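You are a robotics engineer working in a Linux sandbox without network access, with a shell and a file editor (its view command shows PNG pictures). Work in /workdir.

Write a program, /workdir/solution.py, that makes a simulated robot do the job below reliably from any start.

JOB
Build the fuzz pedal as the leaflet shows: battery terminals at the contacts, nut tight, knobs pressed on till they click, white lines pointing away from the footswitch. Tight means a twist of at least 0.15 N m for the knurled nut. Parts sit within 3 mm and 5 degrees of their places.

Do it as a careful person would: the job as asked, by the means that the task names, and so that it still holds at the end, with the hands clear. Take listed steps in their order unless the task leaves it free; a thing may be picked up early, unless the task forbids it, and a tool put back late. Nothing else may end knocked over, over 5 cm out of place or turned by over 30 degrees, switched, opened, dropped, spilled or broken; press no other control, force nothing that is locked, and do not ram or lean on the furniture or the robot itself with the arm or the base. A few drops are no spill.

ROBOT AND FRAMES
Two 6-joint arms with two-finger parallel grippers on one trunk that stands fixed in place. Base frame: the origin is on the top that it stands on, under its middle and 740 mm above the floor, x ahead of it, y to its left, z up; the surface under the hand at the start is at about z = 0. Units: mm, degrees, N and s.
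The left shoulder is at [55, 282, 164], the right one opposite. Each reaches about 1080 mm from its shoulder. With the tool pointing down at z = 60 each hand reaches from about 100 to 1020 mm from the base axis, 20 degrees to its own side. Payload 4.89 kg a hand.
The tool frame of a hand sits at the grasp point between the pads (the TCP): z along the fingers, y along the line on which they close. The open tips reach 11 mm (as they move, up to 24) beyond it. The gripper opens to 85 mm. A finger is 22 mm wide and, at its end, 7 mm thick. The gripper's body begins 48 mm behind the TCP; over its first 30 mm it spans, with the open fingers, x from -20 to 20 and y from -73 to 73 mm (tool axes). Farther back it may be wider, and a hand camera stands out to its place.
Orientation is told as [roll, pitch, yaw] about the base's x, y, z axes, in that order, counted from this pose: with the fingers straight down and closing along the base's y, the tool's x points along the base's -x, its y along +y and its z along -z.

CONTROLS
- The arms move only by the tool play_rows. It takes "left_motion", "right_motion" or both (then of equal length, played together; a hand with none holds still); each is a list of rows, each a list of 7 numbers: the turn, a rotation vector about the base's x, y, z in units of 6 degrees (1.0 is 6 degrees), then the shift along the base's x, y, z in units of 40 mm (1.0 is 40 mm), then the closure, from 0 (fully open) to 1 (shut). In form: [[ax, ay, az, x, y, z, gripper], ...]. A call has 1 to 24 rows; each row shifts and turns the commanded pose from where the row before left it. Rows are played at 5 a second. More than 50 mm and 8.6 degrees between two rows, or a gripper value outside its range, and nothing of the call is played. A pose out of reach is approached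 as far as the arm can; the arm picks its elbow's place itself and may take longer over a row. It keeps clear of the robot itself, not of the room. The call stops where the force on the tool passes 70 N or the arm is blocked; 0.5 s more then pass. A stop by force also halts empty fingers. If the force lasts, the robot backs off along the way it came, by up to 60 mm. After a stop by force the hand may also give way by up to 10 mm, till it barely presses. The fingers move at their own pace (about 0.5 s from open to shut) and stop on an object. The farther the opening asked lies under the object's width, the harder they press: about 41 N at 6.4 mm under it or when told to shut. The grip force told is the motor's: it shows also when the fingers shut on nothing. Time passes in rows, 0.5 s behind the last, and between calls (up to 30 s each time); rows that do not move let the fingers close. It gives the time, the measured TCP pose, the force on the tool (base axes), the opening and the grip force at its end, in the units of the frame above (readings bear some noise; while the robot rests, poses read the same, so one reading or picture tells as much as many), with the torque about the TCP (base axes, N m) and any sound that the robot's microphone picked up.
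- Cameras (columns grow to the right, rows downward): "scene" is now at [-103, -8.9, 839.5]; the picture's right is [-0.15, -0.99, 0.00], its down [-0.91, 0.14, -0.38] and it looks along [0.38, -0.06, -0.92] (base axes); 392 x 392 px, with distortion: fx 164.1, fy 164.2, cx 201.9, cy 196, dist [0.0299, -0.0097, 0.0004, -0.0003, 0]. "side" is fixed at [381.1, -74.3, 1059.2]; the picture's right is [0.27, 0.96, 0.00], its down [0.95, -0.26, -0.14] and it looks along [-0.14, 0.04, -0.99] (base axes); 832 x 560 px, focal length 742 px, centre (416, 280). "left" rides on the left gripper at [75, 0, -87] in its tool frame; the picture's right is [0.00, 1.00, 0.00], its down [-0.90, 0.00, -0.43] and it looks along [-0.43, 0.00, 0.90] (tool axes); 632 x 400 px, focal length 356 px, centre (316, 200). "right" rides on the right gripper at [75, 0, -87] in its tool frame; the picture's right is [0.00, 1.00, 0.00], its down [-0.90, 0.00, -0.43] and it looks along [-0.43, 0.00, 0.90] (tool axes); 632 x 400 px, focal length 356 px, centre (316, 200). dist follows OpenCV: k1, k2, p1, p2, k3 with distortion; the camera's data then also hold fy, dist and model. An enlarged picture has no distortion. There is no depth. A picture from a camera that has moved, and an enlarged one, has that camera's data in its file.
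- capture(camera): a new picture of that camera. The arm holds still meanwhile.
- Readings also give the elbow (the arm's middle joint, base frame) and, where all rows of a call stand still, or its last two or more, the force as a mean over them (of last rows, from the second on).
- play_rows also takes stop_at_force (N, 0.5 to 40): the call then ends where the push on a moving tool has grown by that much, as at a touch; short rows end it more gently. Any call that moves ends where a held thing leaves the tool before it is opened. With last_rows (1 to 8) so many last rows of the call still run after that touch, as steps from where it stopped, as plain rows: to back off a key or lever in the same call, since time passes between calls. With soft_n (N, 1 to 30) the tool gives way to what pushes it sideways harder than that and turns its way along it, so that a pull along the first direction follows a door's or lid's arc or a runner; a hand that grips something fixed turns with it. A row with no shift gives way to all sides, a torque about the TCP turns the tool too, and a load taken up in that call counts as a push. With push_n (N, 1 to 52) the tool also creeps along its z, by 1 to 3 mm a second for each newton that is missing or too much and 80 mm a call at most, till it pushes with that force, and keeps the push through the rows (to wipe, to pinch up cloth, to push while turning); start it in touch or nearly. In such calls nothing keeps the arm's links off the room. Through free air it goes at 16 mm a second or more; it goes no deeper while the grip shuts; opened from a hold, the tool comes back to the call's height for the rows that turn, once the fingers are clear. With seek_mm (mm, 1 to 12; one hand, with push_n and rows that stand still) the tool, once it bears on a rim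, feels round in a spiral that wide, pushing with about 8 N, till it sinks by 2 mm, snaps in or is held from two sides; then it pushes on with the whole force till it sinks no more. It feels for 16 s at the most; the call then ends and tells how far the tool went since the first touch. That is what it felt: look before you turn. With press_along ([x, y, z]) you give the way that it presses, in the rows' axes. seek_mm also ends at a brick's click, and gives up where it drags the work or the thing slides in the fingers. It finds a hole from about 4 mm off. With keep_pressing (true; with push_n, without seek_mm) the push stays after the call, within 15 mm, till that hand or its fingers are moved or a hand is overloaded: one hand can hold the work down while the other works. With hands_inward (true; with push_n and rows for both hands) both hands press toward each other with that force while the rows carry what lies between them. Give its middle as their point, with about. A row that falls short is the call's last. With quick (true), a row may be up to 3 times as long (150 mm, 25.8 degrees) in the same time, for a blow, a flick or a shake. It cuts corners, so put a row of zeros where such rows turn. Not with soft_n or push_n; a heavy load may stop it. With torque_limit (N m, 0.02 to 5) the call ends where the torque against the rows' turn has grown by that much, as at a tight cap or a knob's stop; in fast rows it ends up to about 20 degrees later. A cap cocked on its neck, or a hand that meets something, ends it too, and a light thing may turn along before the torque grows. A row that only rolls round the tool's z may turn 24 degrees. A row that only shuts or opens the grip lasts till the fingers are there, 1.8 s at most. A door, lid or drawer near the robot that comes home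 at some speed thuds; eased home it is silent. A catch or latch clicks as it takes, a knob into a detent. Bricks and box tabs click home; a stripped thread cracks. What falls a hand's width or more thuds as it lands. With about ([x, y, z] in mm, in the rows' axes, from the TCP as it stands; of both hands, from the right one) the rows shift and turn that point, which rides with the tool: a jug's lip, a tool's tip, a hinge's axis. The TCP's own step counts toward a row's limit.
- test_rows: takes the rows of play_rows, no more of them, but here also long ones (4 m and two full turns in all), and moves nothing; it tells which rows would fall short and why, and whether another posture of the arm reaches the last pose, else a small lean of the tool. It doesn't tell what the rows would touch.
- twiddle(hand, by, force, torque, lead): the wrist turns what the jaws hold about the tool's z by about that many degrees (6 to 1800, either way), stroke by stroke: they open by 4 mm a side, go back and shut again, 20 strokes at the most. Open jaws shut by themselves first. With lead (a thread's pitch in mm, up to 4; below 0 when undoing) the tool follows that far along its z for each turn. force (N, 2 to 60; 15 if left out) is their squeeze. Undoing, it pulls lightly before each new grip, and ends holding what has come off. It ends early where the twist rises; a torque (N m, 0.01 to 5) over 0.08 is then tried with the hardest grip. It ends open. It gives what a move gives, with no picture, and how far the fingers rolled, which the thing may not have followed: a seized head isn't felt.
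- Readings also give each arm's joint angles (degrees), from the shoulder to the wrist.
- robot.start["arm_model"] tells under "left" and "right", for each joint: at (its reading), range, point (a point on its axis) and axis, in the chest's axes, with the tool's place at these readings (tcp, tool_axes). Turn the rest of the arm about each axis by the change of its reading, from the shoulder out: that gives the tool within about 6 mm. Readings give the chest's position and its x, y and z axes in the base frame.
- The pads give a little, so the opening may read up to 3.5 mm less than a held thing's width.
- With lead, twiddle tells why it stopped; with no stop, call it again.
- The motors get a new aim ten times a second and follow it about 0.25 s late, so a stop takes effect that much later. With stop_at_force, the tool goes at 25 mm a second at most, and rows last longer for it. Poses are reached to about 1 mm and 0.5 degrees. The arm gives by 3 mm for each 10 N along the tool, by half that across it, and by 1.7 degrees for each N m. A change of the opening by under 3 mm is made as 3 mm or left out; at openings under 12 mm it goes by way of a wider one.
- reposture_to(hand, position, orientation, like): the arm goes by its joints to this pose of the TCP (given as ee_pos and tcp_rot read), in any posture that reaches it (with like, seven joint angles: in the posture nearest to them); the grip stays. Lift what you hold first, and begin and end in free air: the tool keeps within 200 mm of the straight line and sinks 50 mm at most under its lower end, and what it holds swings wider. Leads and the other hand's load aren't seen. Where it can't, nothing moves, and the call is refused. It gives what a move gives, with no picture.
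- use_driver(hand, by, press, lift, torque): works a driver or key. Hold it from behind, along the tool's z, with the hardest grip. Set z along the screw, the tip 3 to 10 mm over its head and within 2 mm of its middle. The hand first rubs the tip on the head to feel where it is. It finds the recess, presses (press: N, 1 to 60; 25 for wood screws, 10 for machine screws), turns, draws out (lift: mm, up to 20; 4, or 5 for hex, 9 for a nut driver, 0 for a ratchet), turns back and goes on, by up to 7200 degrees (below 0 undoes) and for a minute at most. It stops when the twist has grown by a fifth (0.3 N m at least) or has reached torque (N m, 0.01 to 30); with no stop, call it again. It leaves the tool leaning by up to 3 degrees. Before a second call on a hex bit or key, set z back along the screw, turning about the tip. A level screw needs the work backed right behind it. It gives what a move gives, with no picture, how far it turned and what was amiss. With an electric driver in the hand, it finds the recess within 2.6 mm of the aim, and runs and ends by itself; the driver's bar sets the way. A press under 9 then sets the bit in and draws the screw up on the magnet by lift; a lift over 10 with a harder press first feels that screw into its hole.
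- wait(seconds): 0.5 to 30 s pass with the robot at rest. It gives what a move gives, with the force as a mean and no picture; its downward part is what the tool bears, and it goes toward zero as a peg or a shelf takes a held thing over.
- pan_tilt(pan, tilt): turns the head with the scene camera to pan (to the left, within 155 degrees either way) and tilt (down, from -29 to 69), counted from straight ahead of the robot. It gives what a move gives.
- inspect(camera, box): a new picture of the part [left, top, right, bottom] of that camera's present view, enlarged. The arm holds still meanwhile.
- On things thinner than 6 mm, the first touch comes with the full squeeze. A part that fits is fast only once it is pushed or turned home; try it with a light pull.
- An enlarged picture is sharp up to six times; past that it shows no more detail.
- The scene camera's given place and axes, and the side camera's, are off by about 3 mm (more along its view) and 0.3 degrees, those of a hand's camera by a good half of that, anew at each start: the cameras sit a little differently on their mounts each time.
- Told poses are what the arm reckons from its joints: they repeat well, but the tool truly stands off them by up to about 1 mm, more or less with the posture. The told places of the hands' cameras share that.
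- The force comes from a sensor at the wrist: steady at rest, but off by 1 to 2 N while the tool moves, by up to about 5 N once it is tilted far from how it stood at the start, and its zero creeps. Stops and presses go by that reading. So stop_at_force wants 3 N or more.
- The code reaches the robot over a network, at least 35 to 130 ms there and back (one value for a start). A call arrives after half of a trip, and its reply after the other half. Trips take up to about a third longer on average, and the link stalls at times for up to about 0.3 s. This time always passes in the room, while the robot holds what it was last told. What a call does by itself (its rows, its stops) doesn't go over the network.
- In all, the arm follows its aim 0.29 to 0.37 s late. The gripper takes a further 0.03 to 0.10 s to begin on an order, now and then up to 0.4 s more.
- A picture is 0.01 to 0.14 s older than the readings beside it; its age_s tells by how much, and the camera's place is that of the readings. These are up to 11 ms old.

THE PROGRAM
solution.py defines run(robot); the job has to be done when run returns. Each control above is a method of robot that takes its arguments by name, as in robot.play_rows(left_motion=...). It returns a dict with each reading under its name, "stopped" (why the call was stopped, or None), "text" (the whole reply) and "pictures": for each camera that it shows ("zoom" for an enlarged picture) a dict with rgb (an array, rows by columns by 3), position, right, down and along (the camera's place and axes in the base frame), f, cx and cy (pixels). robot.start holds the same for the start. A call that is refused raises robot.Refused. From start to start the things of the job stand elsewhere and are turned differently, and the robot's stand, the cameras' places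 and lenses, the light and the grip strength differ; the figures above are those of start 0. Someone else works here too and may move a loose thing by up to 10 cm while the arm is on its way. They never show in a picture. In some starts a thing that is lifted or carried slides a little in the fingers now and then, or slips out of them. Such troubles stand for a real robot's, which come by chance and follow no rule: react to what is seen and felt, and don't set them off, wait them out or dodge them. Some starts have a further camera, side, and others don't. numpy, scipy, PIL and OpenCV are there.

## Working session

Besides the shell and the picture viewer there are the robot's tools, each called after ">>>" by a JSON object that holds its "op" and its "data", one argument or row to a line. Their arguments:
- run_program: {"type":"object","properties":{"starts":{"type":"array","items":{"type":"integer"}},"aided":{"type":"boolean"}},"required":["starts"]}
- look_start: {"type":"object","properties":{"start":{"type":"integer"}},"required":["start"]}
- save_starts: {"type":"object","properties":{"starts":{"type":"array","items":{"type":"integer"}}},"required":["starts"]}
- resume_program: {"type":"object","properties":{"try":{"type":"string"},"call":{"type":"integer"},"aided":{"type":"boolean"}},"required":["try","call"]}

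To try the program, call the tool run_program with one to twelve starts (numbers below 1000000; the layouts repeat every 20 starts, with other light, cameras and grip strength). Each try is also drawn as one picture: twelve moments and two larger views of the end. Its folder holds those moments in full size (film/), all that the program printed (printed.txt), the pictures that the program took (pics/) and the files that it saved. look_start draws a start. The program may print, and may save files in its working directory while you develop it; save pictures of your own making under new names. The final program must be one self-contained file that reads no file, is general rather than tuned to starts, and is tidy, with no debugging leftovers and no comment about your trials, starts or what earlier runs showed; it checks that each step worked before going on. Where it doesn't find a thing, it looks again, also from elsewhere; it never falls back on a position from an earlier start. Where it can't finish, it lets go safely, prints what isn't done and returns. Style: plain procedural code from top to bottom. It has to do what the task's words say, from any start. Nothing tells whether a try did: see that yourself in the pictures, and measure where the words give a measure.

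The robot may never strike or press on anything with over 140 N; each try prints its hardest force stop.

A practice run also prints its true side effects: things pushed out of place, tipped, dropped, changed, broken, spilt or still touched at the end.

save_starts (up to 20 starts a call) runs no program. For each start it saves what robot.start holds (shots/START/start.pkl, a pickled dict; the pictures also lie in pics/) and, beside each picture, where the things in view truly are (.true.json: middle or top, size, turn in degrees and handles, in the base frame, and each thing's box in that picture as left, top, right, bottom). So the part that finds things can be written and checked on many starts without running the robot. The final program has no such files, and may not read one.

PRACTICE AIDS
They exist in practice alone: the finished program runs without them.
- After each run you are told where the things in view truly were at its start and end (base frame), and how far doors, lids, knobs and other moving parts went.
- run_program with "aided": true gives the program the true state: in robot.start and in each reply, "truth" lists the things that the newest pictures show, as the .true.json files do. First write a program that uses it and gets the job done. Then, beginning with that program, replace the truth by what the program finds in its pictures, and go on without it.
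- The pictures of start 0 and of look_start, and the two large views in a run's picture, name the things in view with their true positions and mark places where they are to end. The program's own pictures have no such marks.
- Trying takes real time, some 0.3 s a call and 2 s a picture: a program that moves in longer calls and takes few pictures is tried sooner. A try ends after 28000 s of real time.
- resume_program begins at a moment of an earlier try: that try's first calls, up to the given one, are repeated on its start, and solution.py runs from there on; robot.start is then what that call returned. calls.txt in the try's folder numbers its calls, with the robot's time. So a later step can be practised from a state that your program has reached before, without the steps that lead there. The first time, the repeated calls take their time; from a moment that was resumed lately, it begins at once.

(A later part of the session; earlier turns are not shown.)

```bash
cd /workdir && ls && cat build.sh && wc -l src/*.py dev/*.py
```

```text
__pycache__
build.sh
dev
pics
runs
shots
solution.py
src
start0
#!/bin/bash
cd /workdir; cat src/p[1-9]*.py "$@" > solution.py; python3 -m py_compile solution.py && wc -l solution.py
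   138 src/p1_geom.py
   266 src/p2_motion.py
   219 src/p3_fit.py
   226 src/p4_find.py
   376 src/p5_task.py
    59 dev/base.py
     8 dev/chk.py
     6 dev/cons.py
    21 dev/data.py
    13 dev/dbg.py
    18 dev/e1.py
    29 dev/e2.py
    33 dev/e3.py
    40 dev/e4.py
    12 dev/e5.py
    15 dev/fing.py
    33 dev/fing2.py
    48 dev/fing3.py
    80 dev/geo.py
    11 dev/lens.py
     7 dev/m1.py
     9 dev/mont.py
    10 dev/n1.py
     2 dev/off.py
    16 dev/ortho.py
    20 dev/probe.py
    12 dev/replay.py
    22 dev/s1.py
    43 dev/t0.py
    53 dev/t1.py
    27 dev/t2.py
    31 dev/t3.py
    13 dev/t4.py
    17 dev/t5.py
    28 dev/t6.py
    15 dev/t6lib.py
    75 dev/trace.py
    65 dev/tri.py
   137 dev/vis.py
  2253 total
```

```bash
cd /workdir && cat src/p1_geom.py src/p2_motion.py
```

```text
"""Build the fuzz pedal: battery, circuit board, shell, knurled nut and three knobs.

The parts are found with the hand cameras, first by colour and then by fitting their outlines.
Lengths are in mm, angles in degrees, forces in N, and poses are 4 x 4 matrices. The pedal's own
frame has its origin under the middle of the chassis, y away from the footswitch and z up.
"""
import cv2
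import numpy as np
from numpy.linalg import inv, norm
from scipy.spatial import cKDTree
from scipy.spatial.distance import cdist
from scipy.spatial.transform import Rotation


# ---------------------------------------------------------------------------------------------
# Poses and solids
# ---------------------------------------------------------------------------------------------

RED, GREEN, BLUE, NAVY, GOLD, PALE, DARK = np.array([
    (0.8, -0.45, -0.4), (-0.4, 0.8, -0.45), (-0.7, -0.5, 0.5), (0.9, -2.6, 1.7), (0.7, 0.0, -0.7), (0.8, 0.55, 0.2), (-0.65, -0.65, -0.4)])


def frame(pos=(0, 0, 0), yaw=0.0, turn=None):
    """A pose from a position and either a yaw or a rotation vector."""
    pose = np.eye(4)
    pose[:3, :3] = Rotation.from_rotvec([0, 0, yaw] if turn is None else turn, degrees=True).as_matrix()
    pose[:3, 3] = pos
    return pose


def apply(pose, points):
    return np.asarray(points, float) @ pose[:3, :3].T + pose[:3, 3]


def turn_of(pose):
    return Rotation.from_matrix(pose[:3, :3]).as_rotvec(degrees=True)


def yaw_of(pose):
    return np.degrees(np.arctan2(pose[1, 0] - pose[0, 1], pose[0, 0] + pose[1, 1]))


def tilt_of(pose):
    return np.degrees(np.arccos(np.clip(pose[2, 2], -1, 1)))


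def gap(a, b):
    """The distance and the angle between two poses."""
    return norm(a[:3, 3] - b[:3, 3]), norm(turn_of(inv(a) @ b))


def raised(pose, height):
    return frame((0, 0, height)) @ pose


def wrap(angle):
    return (angle + 180) % 360 - 180


def block(x, y, hx, hy, z0, z1, tint=PALE, corner=0.0, bevel=0.0, weight=1.0, hole=False, lid=False, foot=True):
    """An upright prism over a rounded rectangle, or a hole of that shape.

    tint is the way in which its colour stands out, and its outline counts with that weight in a
    fit. With lid, the whole rim of its top shows in a picture; without foot, its lower rim does not.
    """
    corner = max(corner, bevel)
    count = int(corner * 1.6) + 2
    arc = (np.arange(count) + 0.5) / count * np.pi / 2
    spokes = np.c_[np.cos(arc), np.sin(arc)]
    rim, normals = [], []
    for quarter, (a, b) in enumerate([(hx, hy), (hy, hx)] * 2):
        turn = frame(yaw=90 * quarter)[:2, :2].T
        n = int(min(2 * (b - corner) / 0.9, 40))
        side = np.c_[np.full(n, a - bevel), ((np.arange(n) + 0.5) / max(n, 1) * 2 - 1) * (b - corner)]
        rim += [side @ turn, ([a - corner, b - corner] + (corner - bevel) * spokes) @ turn]
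        normals += [np.tile([1.0, 0.0], (n, 1)) @ turn, spokes @ turn]
    normals = np.vstack(normals)
    return dict(mid=np.array([x, y, (z0 + z1) / 2]), half=np.array([hx, hy, (z1 - z0) / 2]), tint=tint, corner=corner,
                bevel=bevel, weight=weight, hole=hole, lid=lid, foot=foot, rim=np.vstack(rim) + [x, y],
                normals=-normals if hole else normals, used=(np.abs(normals).max(1) > 0.9999) | (corner >= 1.5))


def rod(x, y, radius, z0, z1, tint=PALE, **looks):
    return block(x, y, radius, radius, z0, z1, tint, corner=radius, **looks)


def shifted(solids, by):
    return [dict(s, mid=s["mid"] + by, rim=s["rim"] + by[:2]) for s in solids]


def skin(solids):
    """Points over the sides of the solids, to keep clear of."""
    points = []
    for s in solids:
        if not s["hole"]:
            rim = (s["rim"] + s["bevel"] * s["normals"])[::2]
            for z in s["mid"][2] + s["half"][2] * np.linspace(1, -1, int(s["half"][2] / 4) + 2):
                points.append(np.c_[rim, np.full(len(rim), z)])
    return np.vstack(points)


# ---------------------------------------------------------------------------------------------
# The parts
# ---------------------------------------------------------------------------------------------

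SWITCH_Y = -38.0
POTS = [(0, -13), (-15, 17), (15, 17)]

SHAPES = {
    "chassis": [block(0, 0, 29, 60, 3, 5.6, corner=4, lid=True, foot=False),
                block(0, SWITCH_Y, 10, 10, 5.6, 34, BLUE, bevel=0.8, foot=False),
                rod(0, SWITCH_Y, 8.5, 34, 36.1, weight=0),
                rod(0, SWITCH_Y, 6, 36.1, 46, foot=False),
                rod(0, SWITCH_Y, 4.85, 46, 56.2, foot=False),
                rod(0, SWITCH_Y, 4, 56.2, 58, weight=0),
                block(0, -6.9, 14, 1.2, 5.6, 14.7, DARK),
                block(0, 48.9, 14, 1.2, 5.6, 14.7, DARK, weight=0.3),
                *[block(x, y, 1.2, 6.8, 5.6, 14.7, DARK) for x in (-15.2, 15.2) for y in (-1.3, 43.3)],
                *[rod(x, y, 2.86, 5.6, 24.6, GOLD, foot=False) for x in (-20, 20) for y in (-7, 49)],
                *[rod(x, y, 1.6, 24.6, 29.9, GOLD, foot=False) for x, y in ((-20, -7), (20, 49))]],
    "battery": [block(0, -7.27, 13.25, 16.97, 0, 17.2, NAVY, bevel=1),
                block(0, 16.97, 13.25, 7.27, 0, 17.2, bevel=1),
                *[block(x, 25.5, 3.6, 1.25, 5, 12, weight=0) for x in (-6.4, 6.4)]],
    "board": [block(0, 0, 25, 33, 0, 1.6, GREEN, corner=2, lid=True, foot=False),
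              *[rod(x, y, 2, 0, 1.6, -GREEN, hole=True, lid=True, foot=False) for x, y in ((-20, -28), (20, 28))],
              *[rod(x, y, 8, 1.6, 10.6, lid=True, foot=False) for x, y in POTS],
              *[rod(x, y, 3, 10.6, 27.6, foot=False) for x, y in POTS],
              *[rod(x, y, 2.4, 27.6, 29.2, weight=0) for x, y in POTS],
              *[block(x, y, 3.5, 4.5, 1.6, 6.6, tint, bevel=0.6)
                for x, y, tint in ((-17, -4, RED), (17, -4, GOLD), (17, -18, DARK))]],
    "shell": [block(0, 0, 29, 60, 0, 33, RED, corner=4, bevel=0.3, foot=False),
              rod(0, SWITCH_Y, 6.5, 30.5, 33, -RED, hole=True),
              *[rod(x, y + 21, 3.8, 30.5, 33, -RED, hole=True) for x, y in POTS]],
    "nut": [rod(0, 0, 11.65, 0, 9.2, lid=True, foot=False),
            rod(0, 0, 6.7, 8.7, 9.2, DARK, hole=True, lid=True, foot=False)],
    "knob": [rod(0, 0, 8.5, 0, 16.2, DARK, bevel=1),
             block(0, 3.8, 0.95, 3.8, 16.1, 16.4, lid=True, foot=False, weight=3)],
}


# ---------------------------------------------------------------------------------------------
# The robot's body and the room to keep clear of
# ---------------------------------------------------------------------------------------------

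SIDE = {"left": 1, "right": -1}
OTHER = {"left": "right", "right": "left"}
DOWN = np.diag([-1.0, 1.0, -1.0, 1.0])
UP = np.array([0.0, 0.0, 1.0])
OPEN = 85.2
RIGHT_WALL = -545

state = {}


def tool_pose(pos, yaw=0.0, pitch=0.0):
    return frame(pos, yaw) @ frame(turn=(0, pitch, 0)) @ DOWN


def tip_reach(width):
    """How far the fingertips reach beyond the TCP at this opening."""
    return np.interp(width, [0, 17, 34, 51, 68, 85], [23.6, 24.2, 23.0, 20.5, 16.6, 10.7])


def chain(a, b, radius, count):
    """Balls (x, y, z, radius) along a line."""
    return np.c_[np.linspace(a, b, count), np.full(count, radius)]


POST = np.vstack([chain((0, 0, 5), (0, 0, 45), 48, 3), chain((-5, 0, 100), (-103, 0, 760), 22, 28),
                  chain((-110, -12, 85), (58, -12, 85), 16, 12), chain((-110, 12, 85), (58, 12, 85), 16, 12),
                  chain((-103, -40, 830), (-103, 40, 830), 70, 3)])


def posture(hand, tool):
    """The arm with its elbow up for this tool pose, or None out of reach.

    It gives the heading of the arm, the roll of its last joint, and balls over its three stretches.
    """
    side, along = SIDE[hand], tool[:3, 2]
    base = np.array([60.0, 420.0 * side, 164.0])
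    wrist = tool[:3, 3] - 242 * along
    dx, dy = (wrist - base)[:2]
    if np.hypot(dx, dy) < 165:
        return None
    heading = np.arctan2(dy, dx) + side * np.arcsin(134 / np.hypot(dx, dy))
    ahead = np.array([np.cos(heading), np.sin(heading), 0])
    inward = side * np.array([ahead[1], -ahead[0], 0])
    axis = side * np.cross(inward, along)
    if norm(axis) < 0.3:
        return None
    axis /= norm(axis)
    bend = wrist - 100 * axis
    out, up = (bend - base) @ ahead, bend[2] - base[2]
    span = np.hypot(out, up)
    if not 135 < span < 805:
        return None
    lift = np.arctan2(up, out) + np.arccos((425 ** 2 + span ** 2 - 392 ** 2) / (850 * span))
    elbow = base + 425 * (np.cos(lift) * ahead + np.sin(lift) * UP)
    roll = np.degrees(np.arctan2(np.cross(axis, tool[:3, 0]) @ along, -axis @ tool[:3, 0]))
    near = np.vstack([chain(base - 150 * UP, base - 130 * UP, 74, 2), chain(base - 90 * UP, base + 15 * UP, 62, 4),
                      chain(base + 50 * inward, base + 158 * inward, 64, 4),
                      chain(base + 138 * inward, elbow + 138 * inward, 54, 12)])
    middle = np.vstack([chain(elbow + 158 * inward, elbow, 64, 5),
                        chain(elbow + 7 * inward, bend - 127 * inward, 45, 12)])
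    far = np.vstack([chain(bend - 145 * inward, bend, 44, 6), chain(bend - 18 * axis, wrist, 44, 5),
                     chain(wrist - 18 * along, wrist + 130 * along, 42, 6)])
    return dict(heading=np.degrees(heading), roll=roll, near=near, middle=middle, far=far)


def hand_balls(width):
    """Balls over the gripper's body with its camera, and over its fingers, in the tool frame."""
    tip, y = tip_reach(width), width / 2
    body = [chain((50, 0, -108), (50, 0, -108), 14, 1), chain((82, -6, -101), (82, 6, -101), 24, 2)]
    fingers = []
    for s in (-1, 1):
        knuckle = (0, s * (43 + 0.12 * width), -68)
        body += [chain((0, 0, -68), knuckle, 22, 3), chain(knuckle, (0, s * (y + 10), tip - 50), 17, 4)]
        fingers += [chain((-7.8, s * (y + 3.5), tip - z), (7.8, s * (y + 3.5), tip - z), 3.7, 5) for z in (3.7, 9, 16, 26)]
        fingers += [chain((0, s * (y + 7), tip - 18), (0, s * (y + 8), tip - 34), 7, 3)]
    return np.vstack(body), np.vstack(fingers)


def placed(pose, balls):
    return np.c_[apply(pose, balls[:, :3]), balls[:, 3]]


def apart(a, b):
    return (cdist(a[:, :3], b[:, :3]) - a[:, 3:] - b[:, 3]).min()


def whole_arm(hand, tool):
    arm = posture(hand, tool)
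    return np.vstack([arm["near"], arm["middle"], arm["far"], placed(tool, np.vstack(hand_balls(OPEN)))])


def room(hand, tools, width=OPEN, load=None, without=None):
    """The least room to spare over these tool poses: for the arm, and from the things on the bench.

    load holds points of a held part in the tool frame; without is a part that does not count.
    """
    body, fingers = hand_balls(width)
    gripper = np.vstack([body, fingers])
    if load is not None:
        gripper = np.vstack([gripper, np.c_[load, np.zeros(len(load))]])
    other = whole_arm(OTHER[hand], state["aim"][OTHER[hand]] if hand == state["hand"] else parking(OTHER[hand]))
    arm_room, grippers, wrists = np.inf, [], []
    for tool in tools:
        arm = posture(hand, tool)
        if arm is None or abs(arm["roll"]) > 166:
            return -np.inf, -np.inf
        own = placed(tool, gripper)
        links = np.vstack([arm["middle"], arm["far"], own])
        every = np.vstack([arm["near"], links])
        arm_room = min(arm_room, apart(own, arm["near"]) - 25, apart(arm["far"], arm["near"]) - 30,
                       apart(every, POST) - 12, apart(every, other) - 20,
                       (every[:, 1] - every[:, 3]).min() - RIGHT_WALL, (placed(tool, body) @ [0, 0, 1, -1]).min() - 8)
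        grippers.append(own)
        wrists.append(arm["far"])
    grippers = np.vstack(grippers)
    front = np.vstack([grippers, *wrists])
    arm_room = min(arm_room, (state["leaflets"].query(front[:, :3], distance_upper_bound=110)[0] - front[:, 3]).min() - 8)
    low = grippers[grippers[:, 2] < 110]
    if len(low) == 0:
        return arm_room, 50.0
    return arm_room, (cdist(low[:, :3], things(without, low[:, :2])) - low[:, 3:]).min(initial=50.0)


def on_bench():
    """The parts on the bench whose place is known."""
    return [part for part in state["parts"] if part["pose"] is not None]


def things(without=None, around=None):
    """Points over all that is known to lie on the bench, or over as much of it as is near these places."""
    points = np.vstack([state["clutter"], *[apply(p["pose"], p["skin"]) for p in on_bench() if p is not without]])
    if around is not None:
        points = points[cKDTree(around).query(points[:, :2], distance_upper_bound=45)[0] < 45]
    return points


def glide(hand, start, goal, step=38.0):
    """Poses along the straight line to the goal, turning the way round that the last joint allows."""
    ends = [posture(hand, pose) or dict(roll=0, heading=0) for pose in (start, goal)]
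    yaws = [yaw_of(pose @ DOWN) for pose in (start, goal)]
    leans = [turn_of(pose @ DOWN @ frame(yaw=-yaw)) for pose, yaw in zip((start, goal), yaws)]
    turn = ends[1]["roll"] + ends[1]["heading"] - ends[0]["roll"] - ends[0]["heading"]
    turn += wrap(yaws[1] - yaws[0] - turn)
    shift = goal[:3, 3] - start[:3, 3]
    count = int(max(norm(shift) / step, (abs(turn) + norm(leans[1] - leans[0])) / 8)) + 1
    return [frame(start[:3, 3] + s * shift, turn=leans[0] + s * (leans[1] - leans[0])) @ frame(yaw=yaws[0] + s * turn) @ DOWN
            for s in np.arange(1, count + 1) / count]


def routes(hand, start, goal, width, load):
    """Clear ways from start to goal, as lists of corner poses: up, across and down, the simplest first."""
    def spare(poses):
        arm_room, bench_room = room(hand, poses, width, load)
        return min(arm_room, bench_room - 6)

    needed = min(0, spare([start]), spare([goal])) - 2
    if needed < -100:
        return
    for height in (TRAVEL, 200, 340):
        first, last = (raised(pose, max(0, height - pose[2, 3])) for pose in (start, goal))
        choices = [[first, last]]
        for x, y in ((290, 0), (330, 260 * SIDE[hand]), (330, -150 * SIDE[hand]), (420, 0), (210, 0)):
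            hub_first, hub_last = first.copy(), last.copy()
            hub_first[:2, 3] = hub_last[:2, 3] = x, y
            choices += [[first, hub_last, last], [first, hub_first, last], [first, hub_first, hub_last, last]]
        for choice in choices:
            corners = [start]
            for pose in choice + [goal]:
                if max(gap(corners[-1], pose)) > 0.01:
                    corners.append(pose)
            if all(spare(glide(hand, a, b, 25)) >= needed for a, b in zip(corners, corners[1:])):
                yield corners


# ---------------------------------------------------------------------------------------------
# Moving
# ---------------------------------------------------------------------------------------------

TRAVEL = 105.0


def call(control, **arguments):
    reply = getattr(state["robot"], control)(**arguments)
    if "left_ee_pos" in reply:
        state["reading"] = reply
        state["clicked"] = state.get("clicked") or "snap" in reply["text"]
    return reply


def reading(hand, name):
    return np.array(state["reading"][f"{hand}_{name}"], float)


def measured(hand):
    turn = Rotation.from_euler("xyz", reading(hand, "tcp_rot"), degrees=True).as_rotvec(degrees=True)
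    return frame(reading(hand, "ee_pos"), turn=turn) @ DOWN


def rows_for(hand, poses):
    closure = float(np.clip(1 - state["width"][hand] / OPEN, 0, 1))
    poses = [state["aim"][hand], *poses]
    return [[*map(float, turn_of(b @ inv(a)) / 6), *map(float, (b[:3, 3] - a[:3, 3]) / 40), closure]
            for a, b in zip(poses, poses[1:])]


def play(hand, poses, touching=False, **options):
    """Moves the tool through the poses, and tells whether it was not stopped on its way."""
    for i in range(0, len(poses), 24):
        reply = call("play_rows", **{hand + "_motion": rows_for(hand, poses[i:i + 24])}, **options)
        aim, now = poses[i:i + 24][-1], measured(hand)
        short = max(gap(aim, now)) > (12 if touching else 2.5)
        if reply["stopped"] or short or "push_n" in options:
            aim = now
        elif not touching:
            aim = frame(0.7 * aim[:3, 3] + 0.3 * now[:3, 3], turn=0.3 * turn_of(now @ inv(aim))) @ frame(turn=turn_of(aim))
        state["aim"][hand] = aim
        if reply["stopped"] or (short and "push_n" not in options):
            return False
    return True


def move(hand, goal, step=38.0, **options):
    return play(hand, glide(hand, state["aim"][hand], goal, step), **options)


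def set_width(hand, width):
    state["width"][hand] = width
    play(hand, [state["aim"][hand]], touching=True)


def in_reach(hand, corners):
    """Whether the robot itself finds nothing in the way of a walk through these poses."""
    poses = [state["aim"][hand]]
    for corner in corners:
        poses += glide(hand, poses[-1], corner, 1000)[::-8][::-1]
    return len(poses) <= 25 and "fall short" not in call("test_rows", **{hand + "_motion": rows_for(hand, poses[1:])})["text"]


def load():
    """Points over the part in the hand, in the tool frame."""
    return apply(state["held"]["pose"], state["held"]["skin"][::3]) if state["held"] else None


def travel(hand, goal, then=()):
    """Takes the tool to the goal by a clear route, if the poses in then can be reached from there."""
    for tried, corners in enumerate(routes(hand, state["aim"][hand], goal, max(state["width"][hand], reading(hand, "width")), load())):
        if in_reach(hand, [*corners[1:], *then] or corners):
            return play(hand, [pose for a, b in zip(corners, corners[1:]) for pose in glide(hand, a, b)])
        if tried == 3:
            break
    return False


def parking(hand):
    return tool_pose((45, 180 * SIDE[hand], 705), -60 * SIDE[hand])


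def park(hand):
    """Folds the arm up over its shoulder, which leaves the whole bench to the other one."""
    return gap(state["aim"][hand], parking(hand))[0] < 5 or travel(hand, parking(hand))
```

```bash
cd /workdir && cat src/p3_fit.py src/p4_find.py
```

```text
# ---------------------------------------------------------------------------------------------
# Pictures, and fitting the outline of a part to them
# ---------------------------------------------------------------------------------------------

LENS = frame((75, 0, -87), turn=(0, -25.53, 0)) @ frame(yaw=90)


def view_from(hand, tool, picture):
    """A picture's optics with the pose of the camera, and with what the hand itself puts in the way."""
    own = [(finger_solids(reading(hand, "width")), tool)]
    if state["held"]:
        own.append((state["held"]["solids"], tool @ state["held"]["pose"]))
    return dict(tool=tool, camera=tool @ state["lens"][hand], own=own, f=picture["f"],
                centre=np.array([picture["cx"], picture["cy"]]) - 0.5, size=np.array(picture["rgb"].shape[1::-1]))


def pixels(view, points):
    seen = apply(inv(view["camera"]), points)
    return seen[..., :2] / np.maximum(seen[..., 2:], 1) * view["f"] + view["centre"]


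def on_level(view, spots, height):
    """Where the rays through these pixels meet the level plane at that height."""
    spots = np.asarray(spots, float)
    rays = np.concatenate([(spots - view["centre"]) / view["f"], np.ones_like(spots[..., :1])], -1) @ view["camera"][:3, :3].T
    eye = view["camera"][:3, 3]
    return eye + rays * (height - eye[2]) / np.minimum(rays[..., 2:], -0.05)


def in_picture(view, spots, margin=3):
    return ((spots >= margin) & (spots <= view["size"] - 1 - margin)).all(-1)


def look(hand, around=None):
    """A new view from the hand: all of it, or enlarged around these points."""
    if around is None:
        picture = call("capture", camera=hand)["pictures"][hand]
    else:
        whole = view_from(hand, measured(hand), state["optics"][hand])
        spots, size = pixels(whole, around), whole["size"]
        half = size / 2 * np.clip(((np.ptp(spots, axis=0) + 14) / size).max(), 1 / 6, 1)
        middle = np.clip((spots.min(0) + spots.max(0)) / 2, half, size - half)
        picture = call("inspect", camera=hand, box=[int(round(v)) for v in (*(middle - half), *(middle + half))])["pictures"]["zoom"]
    tone = cv2.GaussianBlur(np.sqrt(picture["rgb"].astype(np.float32) + 4), (0, 0), 1.0)
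    return dict(view_from(hand, measured(hand), picture), tone=tone)


def finger_solids(width):
    """What the fingers hide from the hand's camera, in the tool frame."""
    tip, y = tip_reach(width), width / 2
    return [solid for s in (-1, 1) for solid in (
        block(0, s * (y + 3.9), 11.2, 3.9, tip - 38, tip + 0.3), block(0, s * (y + 10), 9, 6, tip - 40, tip - 8),
        block(0, s * (y + 16), 19, 16, tip - 75, tip - 36))]


def hidden(points, eye, solids, margin=0.15):
    """Which of the points are hidden from the eye by one of the solids."""
    ray = (eye - points) / norm(eye - points, axis=1, keepdims=True)
    ray[np.abs(ray) < 1e-9] = 1e-9
    result = np.zeros(len(points), bool)
    for s in solids:
        if s["hole"]:
            continue
        start, half = points - s["mid"], s["half"] + margin
        a, b = (-half - start) / ray, (half - start) / ray
        enter, leave = np.minimum(a, b).max(1), np.maximum(a, b).min(1)
        if s["corner"] == s["half"][0] == s["half"][1]:
            slope = (ray[:, :2] ** 2).sum(1)
            nearest = -(start[:, :2] * ray[:, :2]).sum(1) / slope
            inside = half[0] ** 2 - ((start[:, :2] + nearest[:, None] * ray[:, :2]) ** 2).sum(1)
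            run = np.where(inside > 0, np.sqrt(np.abs(inside) / slope), -1e9)
            enter, leave = np.maximum(enter, nearest - run), np.minimum(leave, nearest + run)
        result |= (leave > np.maximum(enter, 0)) & (leave > 1.2)
    return result


def contour(solid, eye):
    """Points on a solid's outline as seen from the eye, each with the direction across the outline."""
    rim, normals, bevel, mid, half = (solid[key] for key in ("rim", "normals", "bevel", "mid", "half"))
    toward = ((eye[:2] - rim) * normals).sum(1)
    facing = toward > 0
    points, along = [], []
    for up in (1, -1) if solid["foot"] else (1,):
        z = mid[2] + up * (half[2] - bevel)
        seen = (eye[2] - z) * up > 0
        shown = solid["used"] & ((facing != seen) | (solid["lid"] and up == 1 and seen))
        points.append(np.c_[rim[shown], np.full(shown.sum(), z)])
        along.append(np.c_[-normals[shown, 1], normals[shown, 0], np.zeros(shown.sum())])
    if not solid["hole"] and half[2] > 2:
        heights = mid[2] + np.arange(bevel + 1 - half[2], half[2] - bevel - 0.5, 1.5)
        for i in np.flatnonzero(facing != np.roll(facing, 1)):
            out = normals[i] * abs(toward[i - 1]) + normals[i - 1] * abs(toward[i])
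            out /= norm(out)
            edge = mid[:2] + np.sign(out) * (half[:2] - solid["corner"]) + out * (solid["corner"] - bevel)
            points.append(np.c_[np.tile(edge, (len(heights), 1)), heights])
            along.append(np.tile(UP, (len(heights), 1)))
    points = np.vstack(points)
    across = np.cross(np.vstack(along), eye - points)
    across *= np.where((across * (points - mid)).sum(1) < 0, -1, 1)[:, None] / (norm(across, axis=1, keepdims=True) + 1e-9)
    return points + bevel * across, across


def outline(view, solids, pose, blockers=()):
    """The points of a part's outline that this view shows, with the direction across it, weight and tint.

    blockers are pairs of solids and their pose that may stand in front, as the fingers may.
    """
    eye = view["camera"][:3, 3]
    own_eye = apply(inv(pose), eye)
    rows = []
    for s in solids:
        if s["weight"] > 0:
            points, across = contour(s, own_eye)
            others = [o for o in solids if o is not s and not (s["hole"] and bored(o, s))]
            rows.append(np.c_[points, across, np.tile([s["weight"], *s["tint"]], (len(points), 1))][~hidden(points, own_eye, others)])
    rows = np.vstack(rows)
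    points = apply(pose, rows[:, :3])
    shown = in_picture(view, pixels(view, points))
    for others, place in (*view["own"], *blockers):
        if others is not solids:
            shown &= ~hidden(apply(inv(place), points), apply(inv(place), eye), others, 0.5)
    return points[shown], rows[shown, 3:6] @ pose[:3, :3].T, rows[shown, 6], rows[shown, 7:]


def bored(solid, hole):
    """Whether the hole opens in the top of that solid."""
    return abs(solid["mid"][2] + solid["half"][2] - hole["mid"][2] - hole["half"][2]) < 0.1


def edge_offsets(view, points, across, reach):
    """How far across the outline the picture's best edge lies at each point, and how strong it is."""
    spots = pixels(view, points)
    ways = apply(inv(view["camera"]), points + across)[:, :2] - apply(inv(view["camera"]), points)[:, :2]
    ways /= norm(ways, axis=1, keepdims=True)
    scale = ((pixels(view, points + 0.1 * across) - spots) * ways).sum(1) * 10
    span = int(np.clip(reach * np.median(scale), 2, 60)) + 2
    steps = np.arange(-span, span + 1.0)
    lines = (spots[:, None] + steps[:, None] * ways[:, None]).astype(np.float32)
    profile = cv2.remap(view["tone"], lines[..., 0], lines[..., 1], cv2.INTER_LINEAR, borderMode=cv2.BORDER_REPLICATE)
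    slope = norm(profile[:, 2:] - profile[:, :-2], axis=2) / 2
    peaks = (slope[:, 1:-1] >= slope[:, :-2]) & (slope[:, 1:-1] > slope[:, 2:])
    merit = np.sqrt(slope[:, 1:-1]) * peaks * np.exp(-(steps[2:-2] / span) ** 2)
    best = merit.argmax(1)
    a, b, c = (slope[np.arange(len(points)), best + i] for i in range(3))
    offsets = steps[best + 2] + np.clip(0.5 * (a - c) / np.minimum(a - 2 * b + c, -1e-6), -0.5, 0.5)
    return offsets / scale, b * (merit.max(1) > 0)


def fit(views, solids, pose, leeway, blockers=(), reaches=(3, 2, 1.4, 1, 0.7, 0.7)):
    """Refines a part's pose, and tells what share of its outline then lies on edges in the pictures.

    leeway is how far off the given pose may be, along and about its own axes.
    """
    first, hold, share = pose, 1 / np.square(leeway), 0.0
    for reach in reaches:
        rows = []
        for view in views:
            points, across, weight, _ = outline(view, solids, pose, blockers)
            if len(points):
                offsets, strength = edge_offsets(view, points, across, reach)
                ways = across @ pose[:3, :3]
                rows.append(np.c_[ways, np.radians(np.cross(apply(inv(pose), points), ways)), offsets, weight, strength])
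        if sum(map(len, rows)) < 12:
            return pose, 0.0
        rows = np.vstack(rows)
        slopes, (offsets, weight, strength) = rows[:, :6], rows[:, 6:].T
        trust = 4 * weight * np.clip(strength / 0.4, 0, 1) / (1 + (4 * offsets / reach) ** 2)
        drift = inv(first) @ pose
        step = np.linalg.solve(slopes.T @ (slopes * trust[:, None]) + np.diag(hold),
                               slopes.T @ (trust * offsets) - hold * np.r_[drift[:3, 3], turn_of(drift)])
        pose = pose @ frame(step[:3], turn=step[3:])
        share = np.average(np.clip(strength / 0.25, 0, 1) * (np.abs(offsets - slopes @ step) < 0.4), weights=weight)
    return pose, share


def grid(reach, step, axes):
    """Shifts of up to reach along each of the axes."""
    ticks = np.arange(-round(reach / step), round(reach / step) + 1) * step
    return np.stack(np.meshgrid(*[ticks] * len(axes)), -1).reshape(-1, len(axes)) @ np.array(axes)


def search(views, solids, poses, shifts, step, blockers=()):
    """Each of the poses at the shift where the colours change across its outline as they should, the best first."""
    sums, totals = np.zeros((len(poses), len(shifts))), np.full(len(poses), 10.0)
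    for view in views:
        depth = apply(inv(view["camera"]), poses[0][:3, 3])[2]
        tone = cv2.GaussianBlur(view["tone"], (0, 0), np.clip(0.5 * step * view["f"] / max(depth, 50), 0.5, 12))
        moves = (shifts @ view["camera"][:3, :3]).astype(np.float32)[:, None]
        for i, pose in enumerate(poses):
            points, across, weight, tint = outline(view, solids, pose, blockers)
            if len(points) == 0:
                continue
            few = slice(None, None, len(points) // 200 + 1)
            sides = []
            for side in (-step, step):
                seen = apply(inv(view["camera"]), points + side * across)[few].astype(np.float32) + moves
                spots = (seen[..., :2] * (view["f"] / seen[..., 2:]) + view["centre"]).astype(np.float32)
                sides.append(cv2.remap(tone, spots, None, cv2.INTER_LINEAR, borderMode=cv2.BORDER_REPLICATE))
            sums[i] += np.clip(np.einsum("spc,pc->sp", sides[0] - sides[1], tint[few]) / 1.5, -1, 1) @ weight[few]
            totals[i] += weight[few].sum()
    scores = sums.max(1) / totals
    return [(scores[i], frame(shifts[sums[i].argmax()]) @ poses[i]) for i in np.argsort(-scores)]


FINGERS = [solid for s in (-1, 1) for solid in (block(10.95, s * 46.6, 0.05, 2.53, -26.76, 7.17, weight=2),
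                                                block(0, s * 42.62, 11, 0.05, -26.76, 10.7, DARK, foot=False))]


def calibrate(hand):
    """Finds how the camera truly sits on the hand, from its pictures of the open fingers."""
    tool = measured(hand)
    views = [dict(look(hand, apply(tool, [(18, s * 56, -30), (-16, s * 38, 15), (16, s * 48, 15)])), own=[]) for s in (-1, 1)]
    found = search(views, FINGERS, [views[0]["tool"]], grid(8, 1, np.eye(3)), 1)[0][1]
    found, share = fit(views, FINGERS, found, (3, 3, 3, 0.3, 0.3, 0.3), reaches=(1, 0.7, 0.5, 0.4, 0.3))
    if share > 0.5:
        state["lens"][hand] = inv(found) @ views[0]["camera"]
    return share > 0.5


# ---------------------------------------------------------------------------------------------
# Finding the parts and the obstacles
# ---------------------------------------------------------------------------------------------

CELL = 3.0
CELLS = np.stack(np.meshgrid(np.arange(-60, 660, CELL), np.arange(-510, 510, CELL), indexing="ij"), -1)
LEVEL = np.eye(3)[:2]
STILL = np.zeros((1, 3))
LEAFLET_SLOPE, LEAFLET_HEIGHT = 2.75, 270

# The patch that gives a part away: its colour, its area, and its middle in the part's frame.
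PATCHES = {"shell": ("red", 8000, (0, 0, 28)), "board": ("green", 3100, (0, 0, 2)), "chassis": ("pale", 7000, (0, 0, 6)),
           "battery": ("pale", 480, (0, 17, 14)), "nut": ("pale", 480, (0, 0, 8)), "knob": ("dark", 290, (0, 0, 9))}

OVERVIEWS = [tool_pose((x, y, 340), 0, pitch) for x, y, pitch in (
    (350, 190, 0), (240, 170, 30), (330, -40, 5), (220, -170, 35), (260, -280, 20), (350, -260, 0))]
CLOSER_VIEWS = [tool_pose((x, y, 230), 0, pitch) for x, y, pitch in (
    (350, -340, 0), (260, -250, 35), (350, -110, 0), (220, -90, 35), (220, 110, 35), (350, 110, 0), (350, 300, 0), (280, 260, 35))]


def new_part(name):
    return dict(name=name, solids=SHAPES[name], skin=skin(SHAPES[name]), patch=PATCHES[name], pose=None)


def corners_of(part, pose, margin):
    low, high = part["skin"].min(0) - margin, part["skin"].max(0) + margin
    return apply(pose, (low + high) / 2 + grid(1, 1, np.diag(high - low) / 2))


def neighbours(part, pose):
    """The solids of the other parts that stand near enough to hide some of this one."""
    return [(p["solids"], p["pose"]) for p in on_bench() if p is not part and gap(p["pose"], pose)[0] < 130]


def covered(view, bodies, margin):
    """The pixels that are covered by these pairs of solids and their pose."""
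    mask = np.zeros(view["size"][::-1], np.uint8)
    for solids, pose in bodies:
        for s in solids:
            points = apply(pose, s["mid"] + grid(1, 1, np.diag(s["half"] + margin)))
            points = points[apply(inv(view["camera"]), points)[:, 2] > 5]
            if len(points) > 2:
                cv2.fillConvexPoly(mask, cv2.convexHull(pixels(view, points).astype(np.int32)), 1)
    return mask > 0


def colours(view):
    """The pixels of each colour that matters, judged against the bench. The hand is left out."""
    sight = ~covered(view, view["own"], 1.5)
    logs = 2 * np.log(view["tone"])
    blue = logs[..., 2] - logs[..., 0]
    logs = logs - np.median(logs[sight & (blue > np.percentile(blue[sight], 80) - 0.25)], axis=0)
    blue, light = logs[..., 2] - logs[..., 0], logs.mean(2)
    green = 1.5 * (logs[..., 1] - light)
    masks = dict(any=sight, bench=(np.abs(blue) < 0.22) & (np.abs(green) < 0.15) & (light > -1.1) & (light < 0.55),
                 red=blue < -1.3, green=green > 0.3, dark=(light < -0.75) & (blue < -0.18) & (np.abs(green) < 0.2),
                 pale=((blue < -0.25) & (blue > -0.95) & (light > -0.25)) | (light > 0.6))
    return {name: mask & sight for name, mask in masks.items()}


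def laid_flat(view, mask):
    """The cells of the bench that lie under these pixels."""
    spots = pixels(view, np.dstack([CELLS, np.zeros(CELLS.shape[:2])])).astype(np.float32)
    return cv2.remap(mask.astype(np.float32), spots, None, cv2.INTER_LINEAR) > 0.5


def spread(cells, reach):
    return cv2.distanceTransform((~cells).astype(np.uint8), cv2.DIST_L2, 5) * CELL <= reach


def behind(bare):
    """The cells beyond the open bench, where the leaflets stand."""
    _, labels, stats, _ = cv2.connectedComponentsWithStats(bare.astype(np.uint8))
    bench = bare & (stats[labels, cv2.CC_STAT_AREA] > 8000 / CELL ** 2)
    return spread(~spread(bench, 60), 60) & (CELLS[..., 0] > 330)


def at_feet(places):
    """Whether these places lie at the foot of an arm or of the robot's post."""
    return np.any([norm(places - (x, y), axis=-1) < radius for x, y, radius in ((60, 420, 85), (60, -420, 85), (0, 0, 60))], axis=0)


def chart(views):
    """Maps the leaflets, and all else on the bench that is no known part."""
    seen, bare = np.zeros((2, *CELLS.shape[:2]), bool)
    for view in views:
        masks = colours(view)
        seen |= laid_flat(view, masks["any"])
        bare |= laid_flat(view, masks["any"] & (masks["bench"] | covered(view, [(p["solids"], p["pose"]) for p in on_bench()], 3)))
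    tall = spread(behind(bare), 25) & ~bare
    low = cv2.morphologyEx((seen & ~bare & ~tall & ~at_feet(CELLS)).astype(np.uint8), cv2.MORPH_OPEN, np.ones((3, 3))) > 0
    rims = CELLS[low & spread(~low, 2 * CELL)]
    state["clutter"] = np.vstack([np.c_[rims, np.full(len(rims), z)] for z in (4, 11, 18)])
    tops = np.dstack([CELLS, np.minimum(np.cumsum(tall, axis=0) * CELL * LEAFLET_SLOPE, LEAFLET_HEIGHT)])[::2, ::2][tall[::2, ::2]]
    columns = np.vstack([tops - depth * UP for depth in np.arange(0, LEAFLET_HEIGHT, 9)])
    state["leaflets"] = cKDTree(columns[columns[:, 2] > 0])


def patches(view, masks, beyond, part):
    """Patches of the part's colour and about its size, the likeliest first: their place, and how unsure it is."""
    colour, area, middle = part["patch"]
    known = covered(view, [(p["solids"], p["pose"]) for p in on_bench()], 1.5)
    mask = cv2.morphologyEx((masks[colour] & ~known).astype(np.uint8), cv2.MORPH_CLOSE, np.ones((3 if area < 1000 else 7,) * 2))
    ground = (masks["bench"] | known).astype(np.float32)
    found = []
    for rim in cv2.findContours(mask, cv2.RETR_EXTERNAL, cv2.CHAIN_APPROX_SIMPLE)[0]:
        rim = cv2.convexHull(rim)[:, 0]
        hull = on_level(view, rim, middle[2])[:, :2].astype(np.float32)
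        size = cv2.contourArea(hull)
        if 0.4 < size / area < 2.6 and in_picture(view, rim, 1).all():
            place = np.array(cv2.minAreaRect(hull)[0])
            ring = place + (hull - place) * (1 + 7 / norm(hull - place, axis=1, keepdims=True))
            ring = np.linspace(ring, np.roll(ring, 1, axis=0), 4)
            ring = pixels(view, np.dstack([ring, np.full(ring.shape[:2], middle[2])])).astype(np.float32)
            alone = cv2.remap(ground, ring, None, cv2.INTER_LINEAR).mean() > 0.55
            if alone and not at_feet(place) and cdist([place], beyond).min(initial=99) > CELL:
                found.append((abs(np.log(size / area)), np.r_[place, middle[2]], 4 + abs(size - area) ** 0.5 / 2.5))
    return [patch[1:] for patch in sorted(found, key=lambda patch: patch[0])]


def leeway_of(part):
    """How a part on the bench may lie otherwise than thought. Only the board may be propped up."""
    return (5, 5, 3, 6, 6, 8) if part["name"] == "board" else (5, 5, 0.3, 0.2, 0.2, 8)


def distinct(found):
    """The three best of the scored poses that are turned differently."""
    chosen = []
    for score, pose in found:
        if all(gap(pose, other)[1] > 25 for _, other in chosen):
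            chosen.append((score, pose))
    return chosen[:3]


def lie_of(view, part, place, reach):
    """How the part lies with its patch near that place: the score of its outline, and its pose."""
    solids, blockers = part["solids"], neighbours(part, frame(place))
    size = np.ptp(part["skin"], axis=0).max()
    step = float(np.clip(size / 28, 1.0, 4))
    plain = [s for s in solids if s["half"].max() > size / 18]
    poses = [frame(place, yaw) @ frame(-np.array(part["patch"][2])) for yaw in range(0, 1 if part["name"] == "nut" else 360, 8)]
    found = distinct(search([view], plain, poses, grid(reach, step, LEVEL), step, blockers))
    if part["name"] == "board":
        leans = [frame((0, 0, 0.55 * tilt), turn=tilt * frame(yaw=way)[:3, 0]) for tilt in (14, 28) for way in range(0, 360, 45)]
        propped = [pose @ lean for _, pose in found for lean in leans]
        found += search([view], plain, propped, grid(12, step, LEVEL), step, blockers)[:3]
    fitted = [fit([view], solids, pose, leeway_of(part), blockers, (2 * step, 1.5 * step, step, 1.5, 1, 1))[0] for _, pose in found]
    return search([view], solids, fitted, STILL, 0.8, blockers)[0]


def scan(hand):
    """Looks for the parts whose place is not known in the hand's present view, and gives that view."""
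    view = look(hand)
    masks = colours(view)
    beyond = CELLS[behind(laid_flat(view, masks["bench"]))]
    missed = set()
    for part in state["parts"]:
        if part["pose"] is None and part["name"] not in missed:
            radius = norm(part["skin"][:, :2] - part["patch"][2][:2], axis=1).max()
            for place, reach in patches(view, masks, beyond, part)[:3]:
                score, pose = lie_of(look(hand, place + grid(1, 1, LEVEL) * (radius + reach + 6)), part, place, reach)
                if score > 0.45:
                    part["pose"] = pose
                    break
            else:
                missed.add(part["name"])
    return view


def survey(hand):
    """Finds all parts and obstacles anew from high above."""
    views = []
    for tool in OVERVIEWS if state["aim"][hand][1, 3] > 0 else OVERVIEWS[::-1]:
        if travel(hand, tool):
            if not views:
                for part in state["parts"]:
                    part["pose"] = None
            views.append(scan(hand))
    if len(views) == len(OVERVIEWS):
        chart(views)


def locate(name):
    """The parts of that name whose place is known. If there is none, it is looked for from high above, then from nearer."""
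    def found():
        return [part for part in on_bench() if part["name"] == name]

    if not found():
        survey(state["hand"])
    for tool in CLOSER_VIEWS:
        if not found() and travel(state["hand"], tool):
            scan(state["hand"])
    return found()


def examine(hand, part, poses, leeway, shifts=STILL):
    """Looks closely for the part near one of the poses. It gives the pose that it has there, or None."""
    view = look(hand, corners_of(part, poses[0], np.abs(shifts).max() + 4))
    blockers = neighbours(part, poses[0])
    pose = search([view], part["solids"], poses, shifts, 1, blockers)[0][1]
    pose, share = fit([view], part["solids"], pose, leeway, blockers, (2, 1.4, 1, 0.7, 0.7, 0.7))
    score = search([view], part["solids"], [pose], STILL, 0.8, blockers)[0][0]
    return pose if share > 0.5 and score > 0.3 else None


def still_there(hand, part):
    """Whether a part on the bench lies about where it is thought to. Its pose is corrected, or else forgotten."""
    turns = {"knob": range(0, 360, 8), "nut": [0]}.get(part["name"], [0, -5, 5, 180])
    part["pose"] = examine(hand, part, [part["pose"] @ frame(yaw=yaw) for yaw in turns], leeway_of(part), grid(8, 1, LEVEL))
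    return part["pose"] is not None


def vantage(hand, part, tool):
    """A pose above the given one, and turned like it, from which the camera sees most of that part."""
    choices = []
    for x, y in [(x, y) for x in (0, -25, 25, -50, 50) for y in (0, -40, 40, -80, 80)]:
        place = part["pose"][:3, 3] + tool[:3, :3] @ (x, y, 0)
        pose = frame((*(place - tool[:3, 3])[:2], 135 - tool[2, 3])) @ tool
        shown = outline(view_from(hand, pose, state["optics"][hand]), part["solids"], part["pose"])[2].sum()
        choices.append((shown * (1 - np.hypot(x, y) / 400), pose))
    for _, pose in sorted(choices, key=lambda choice: -choice[0]):
        if min(room(hand, [pose], reading(hand, "width"), load())) > 0:
            return pose
    return raised(tool, 135 - tool[2, 3])
```

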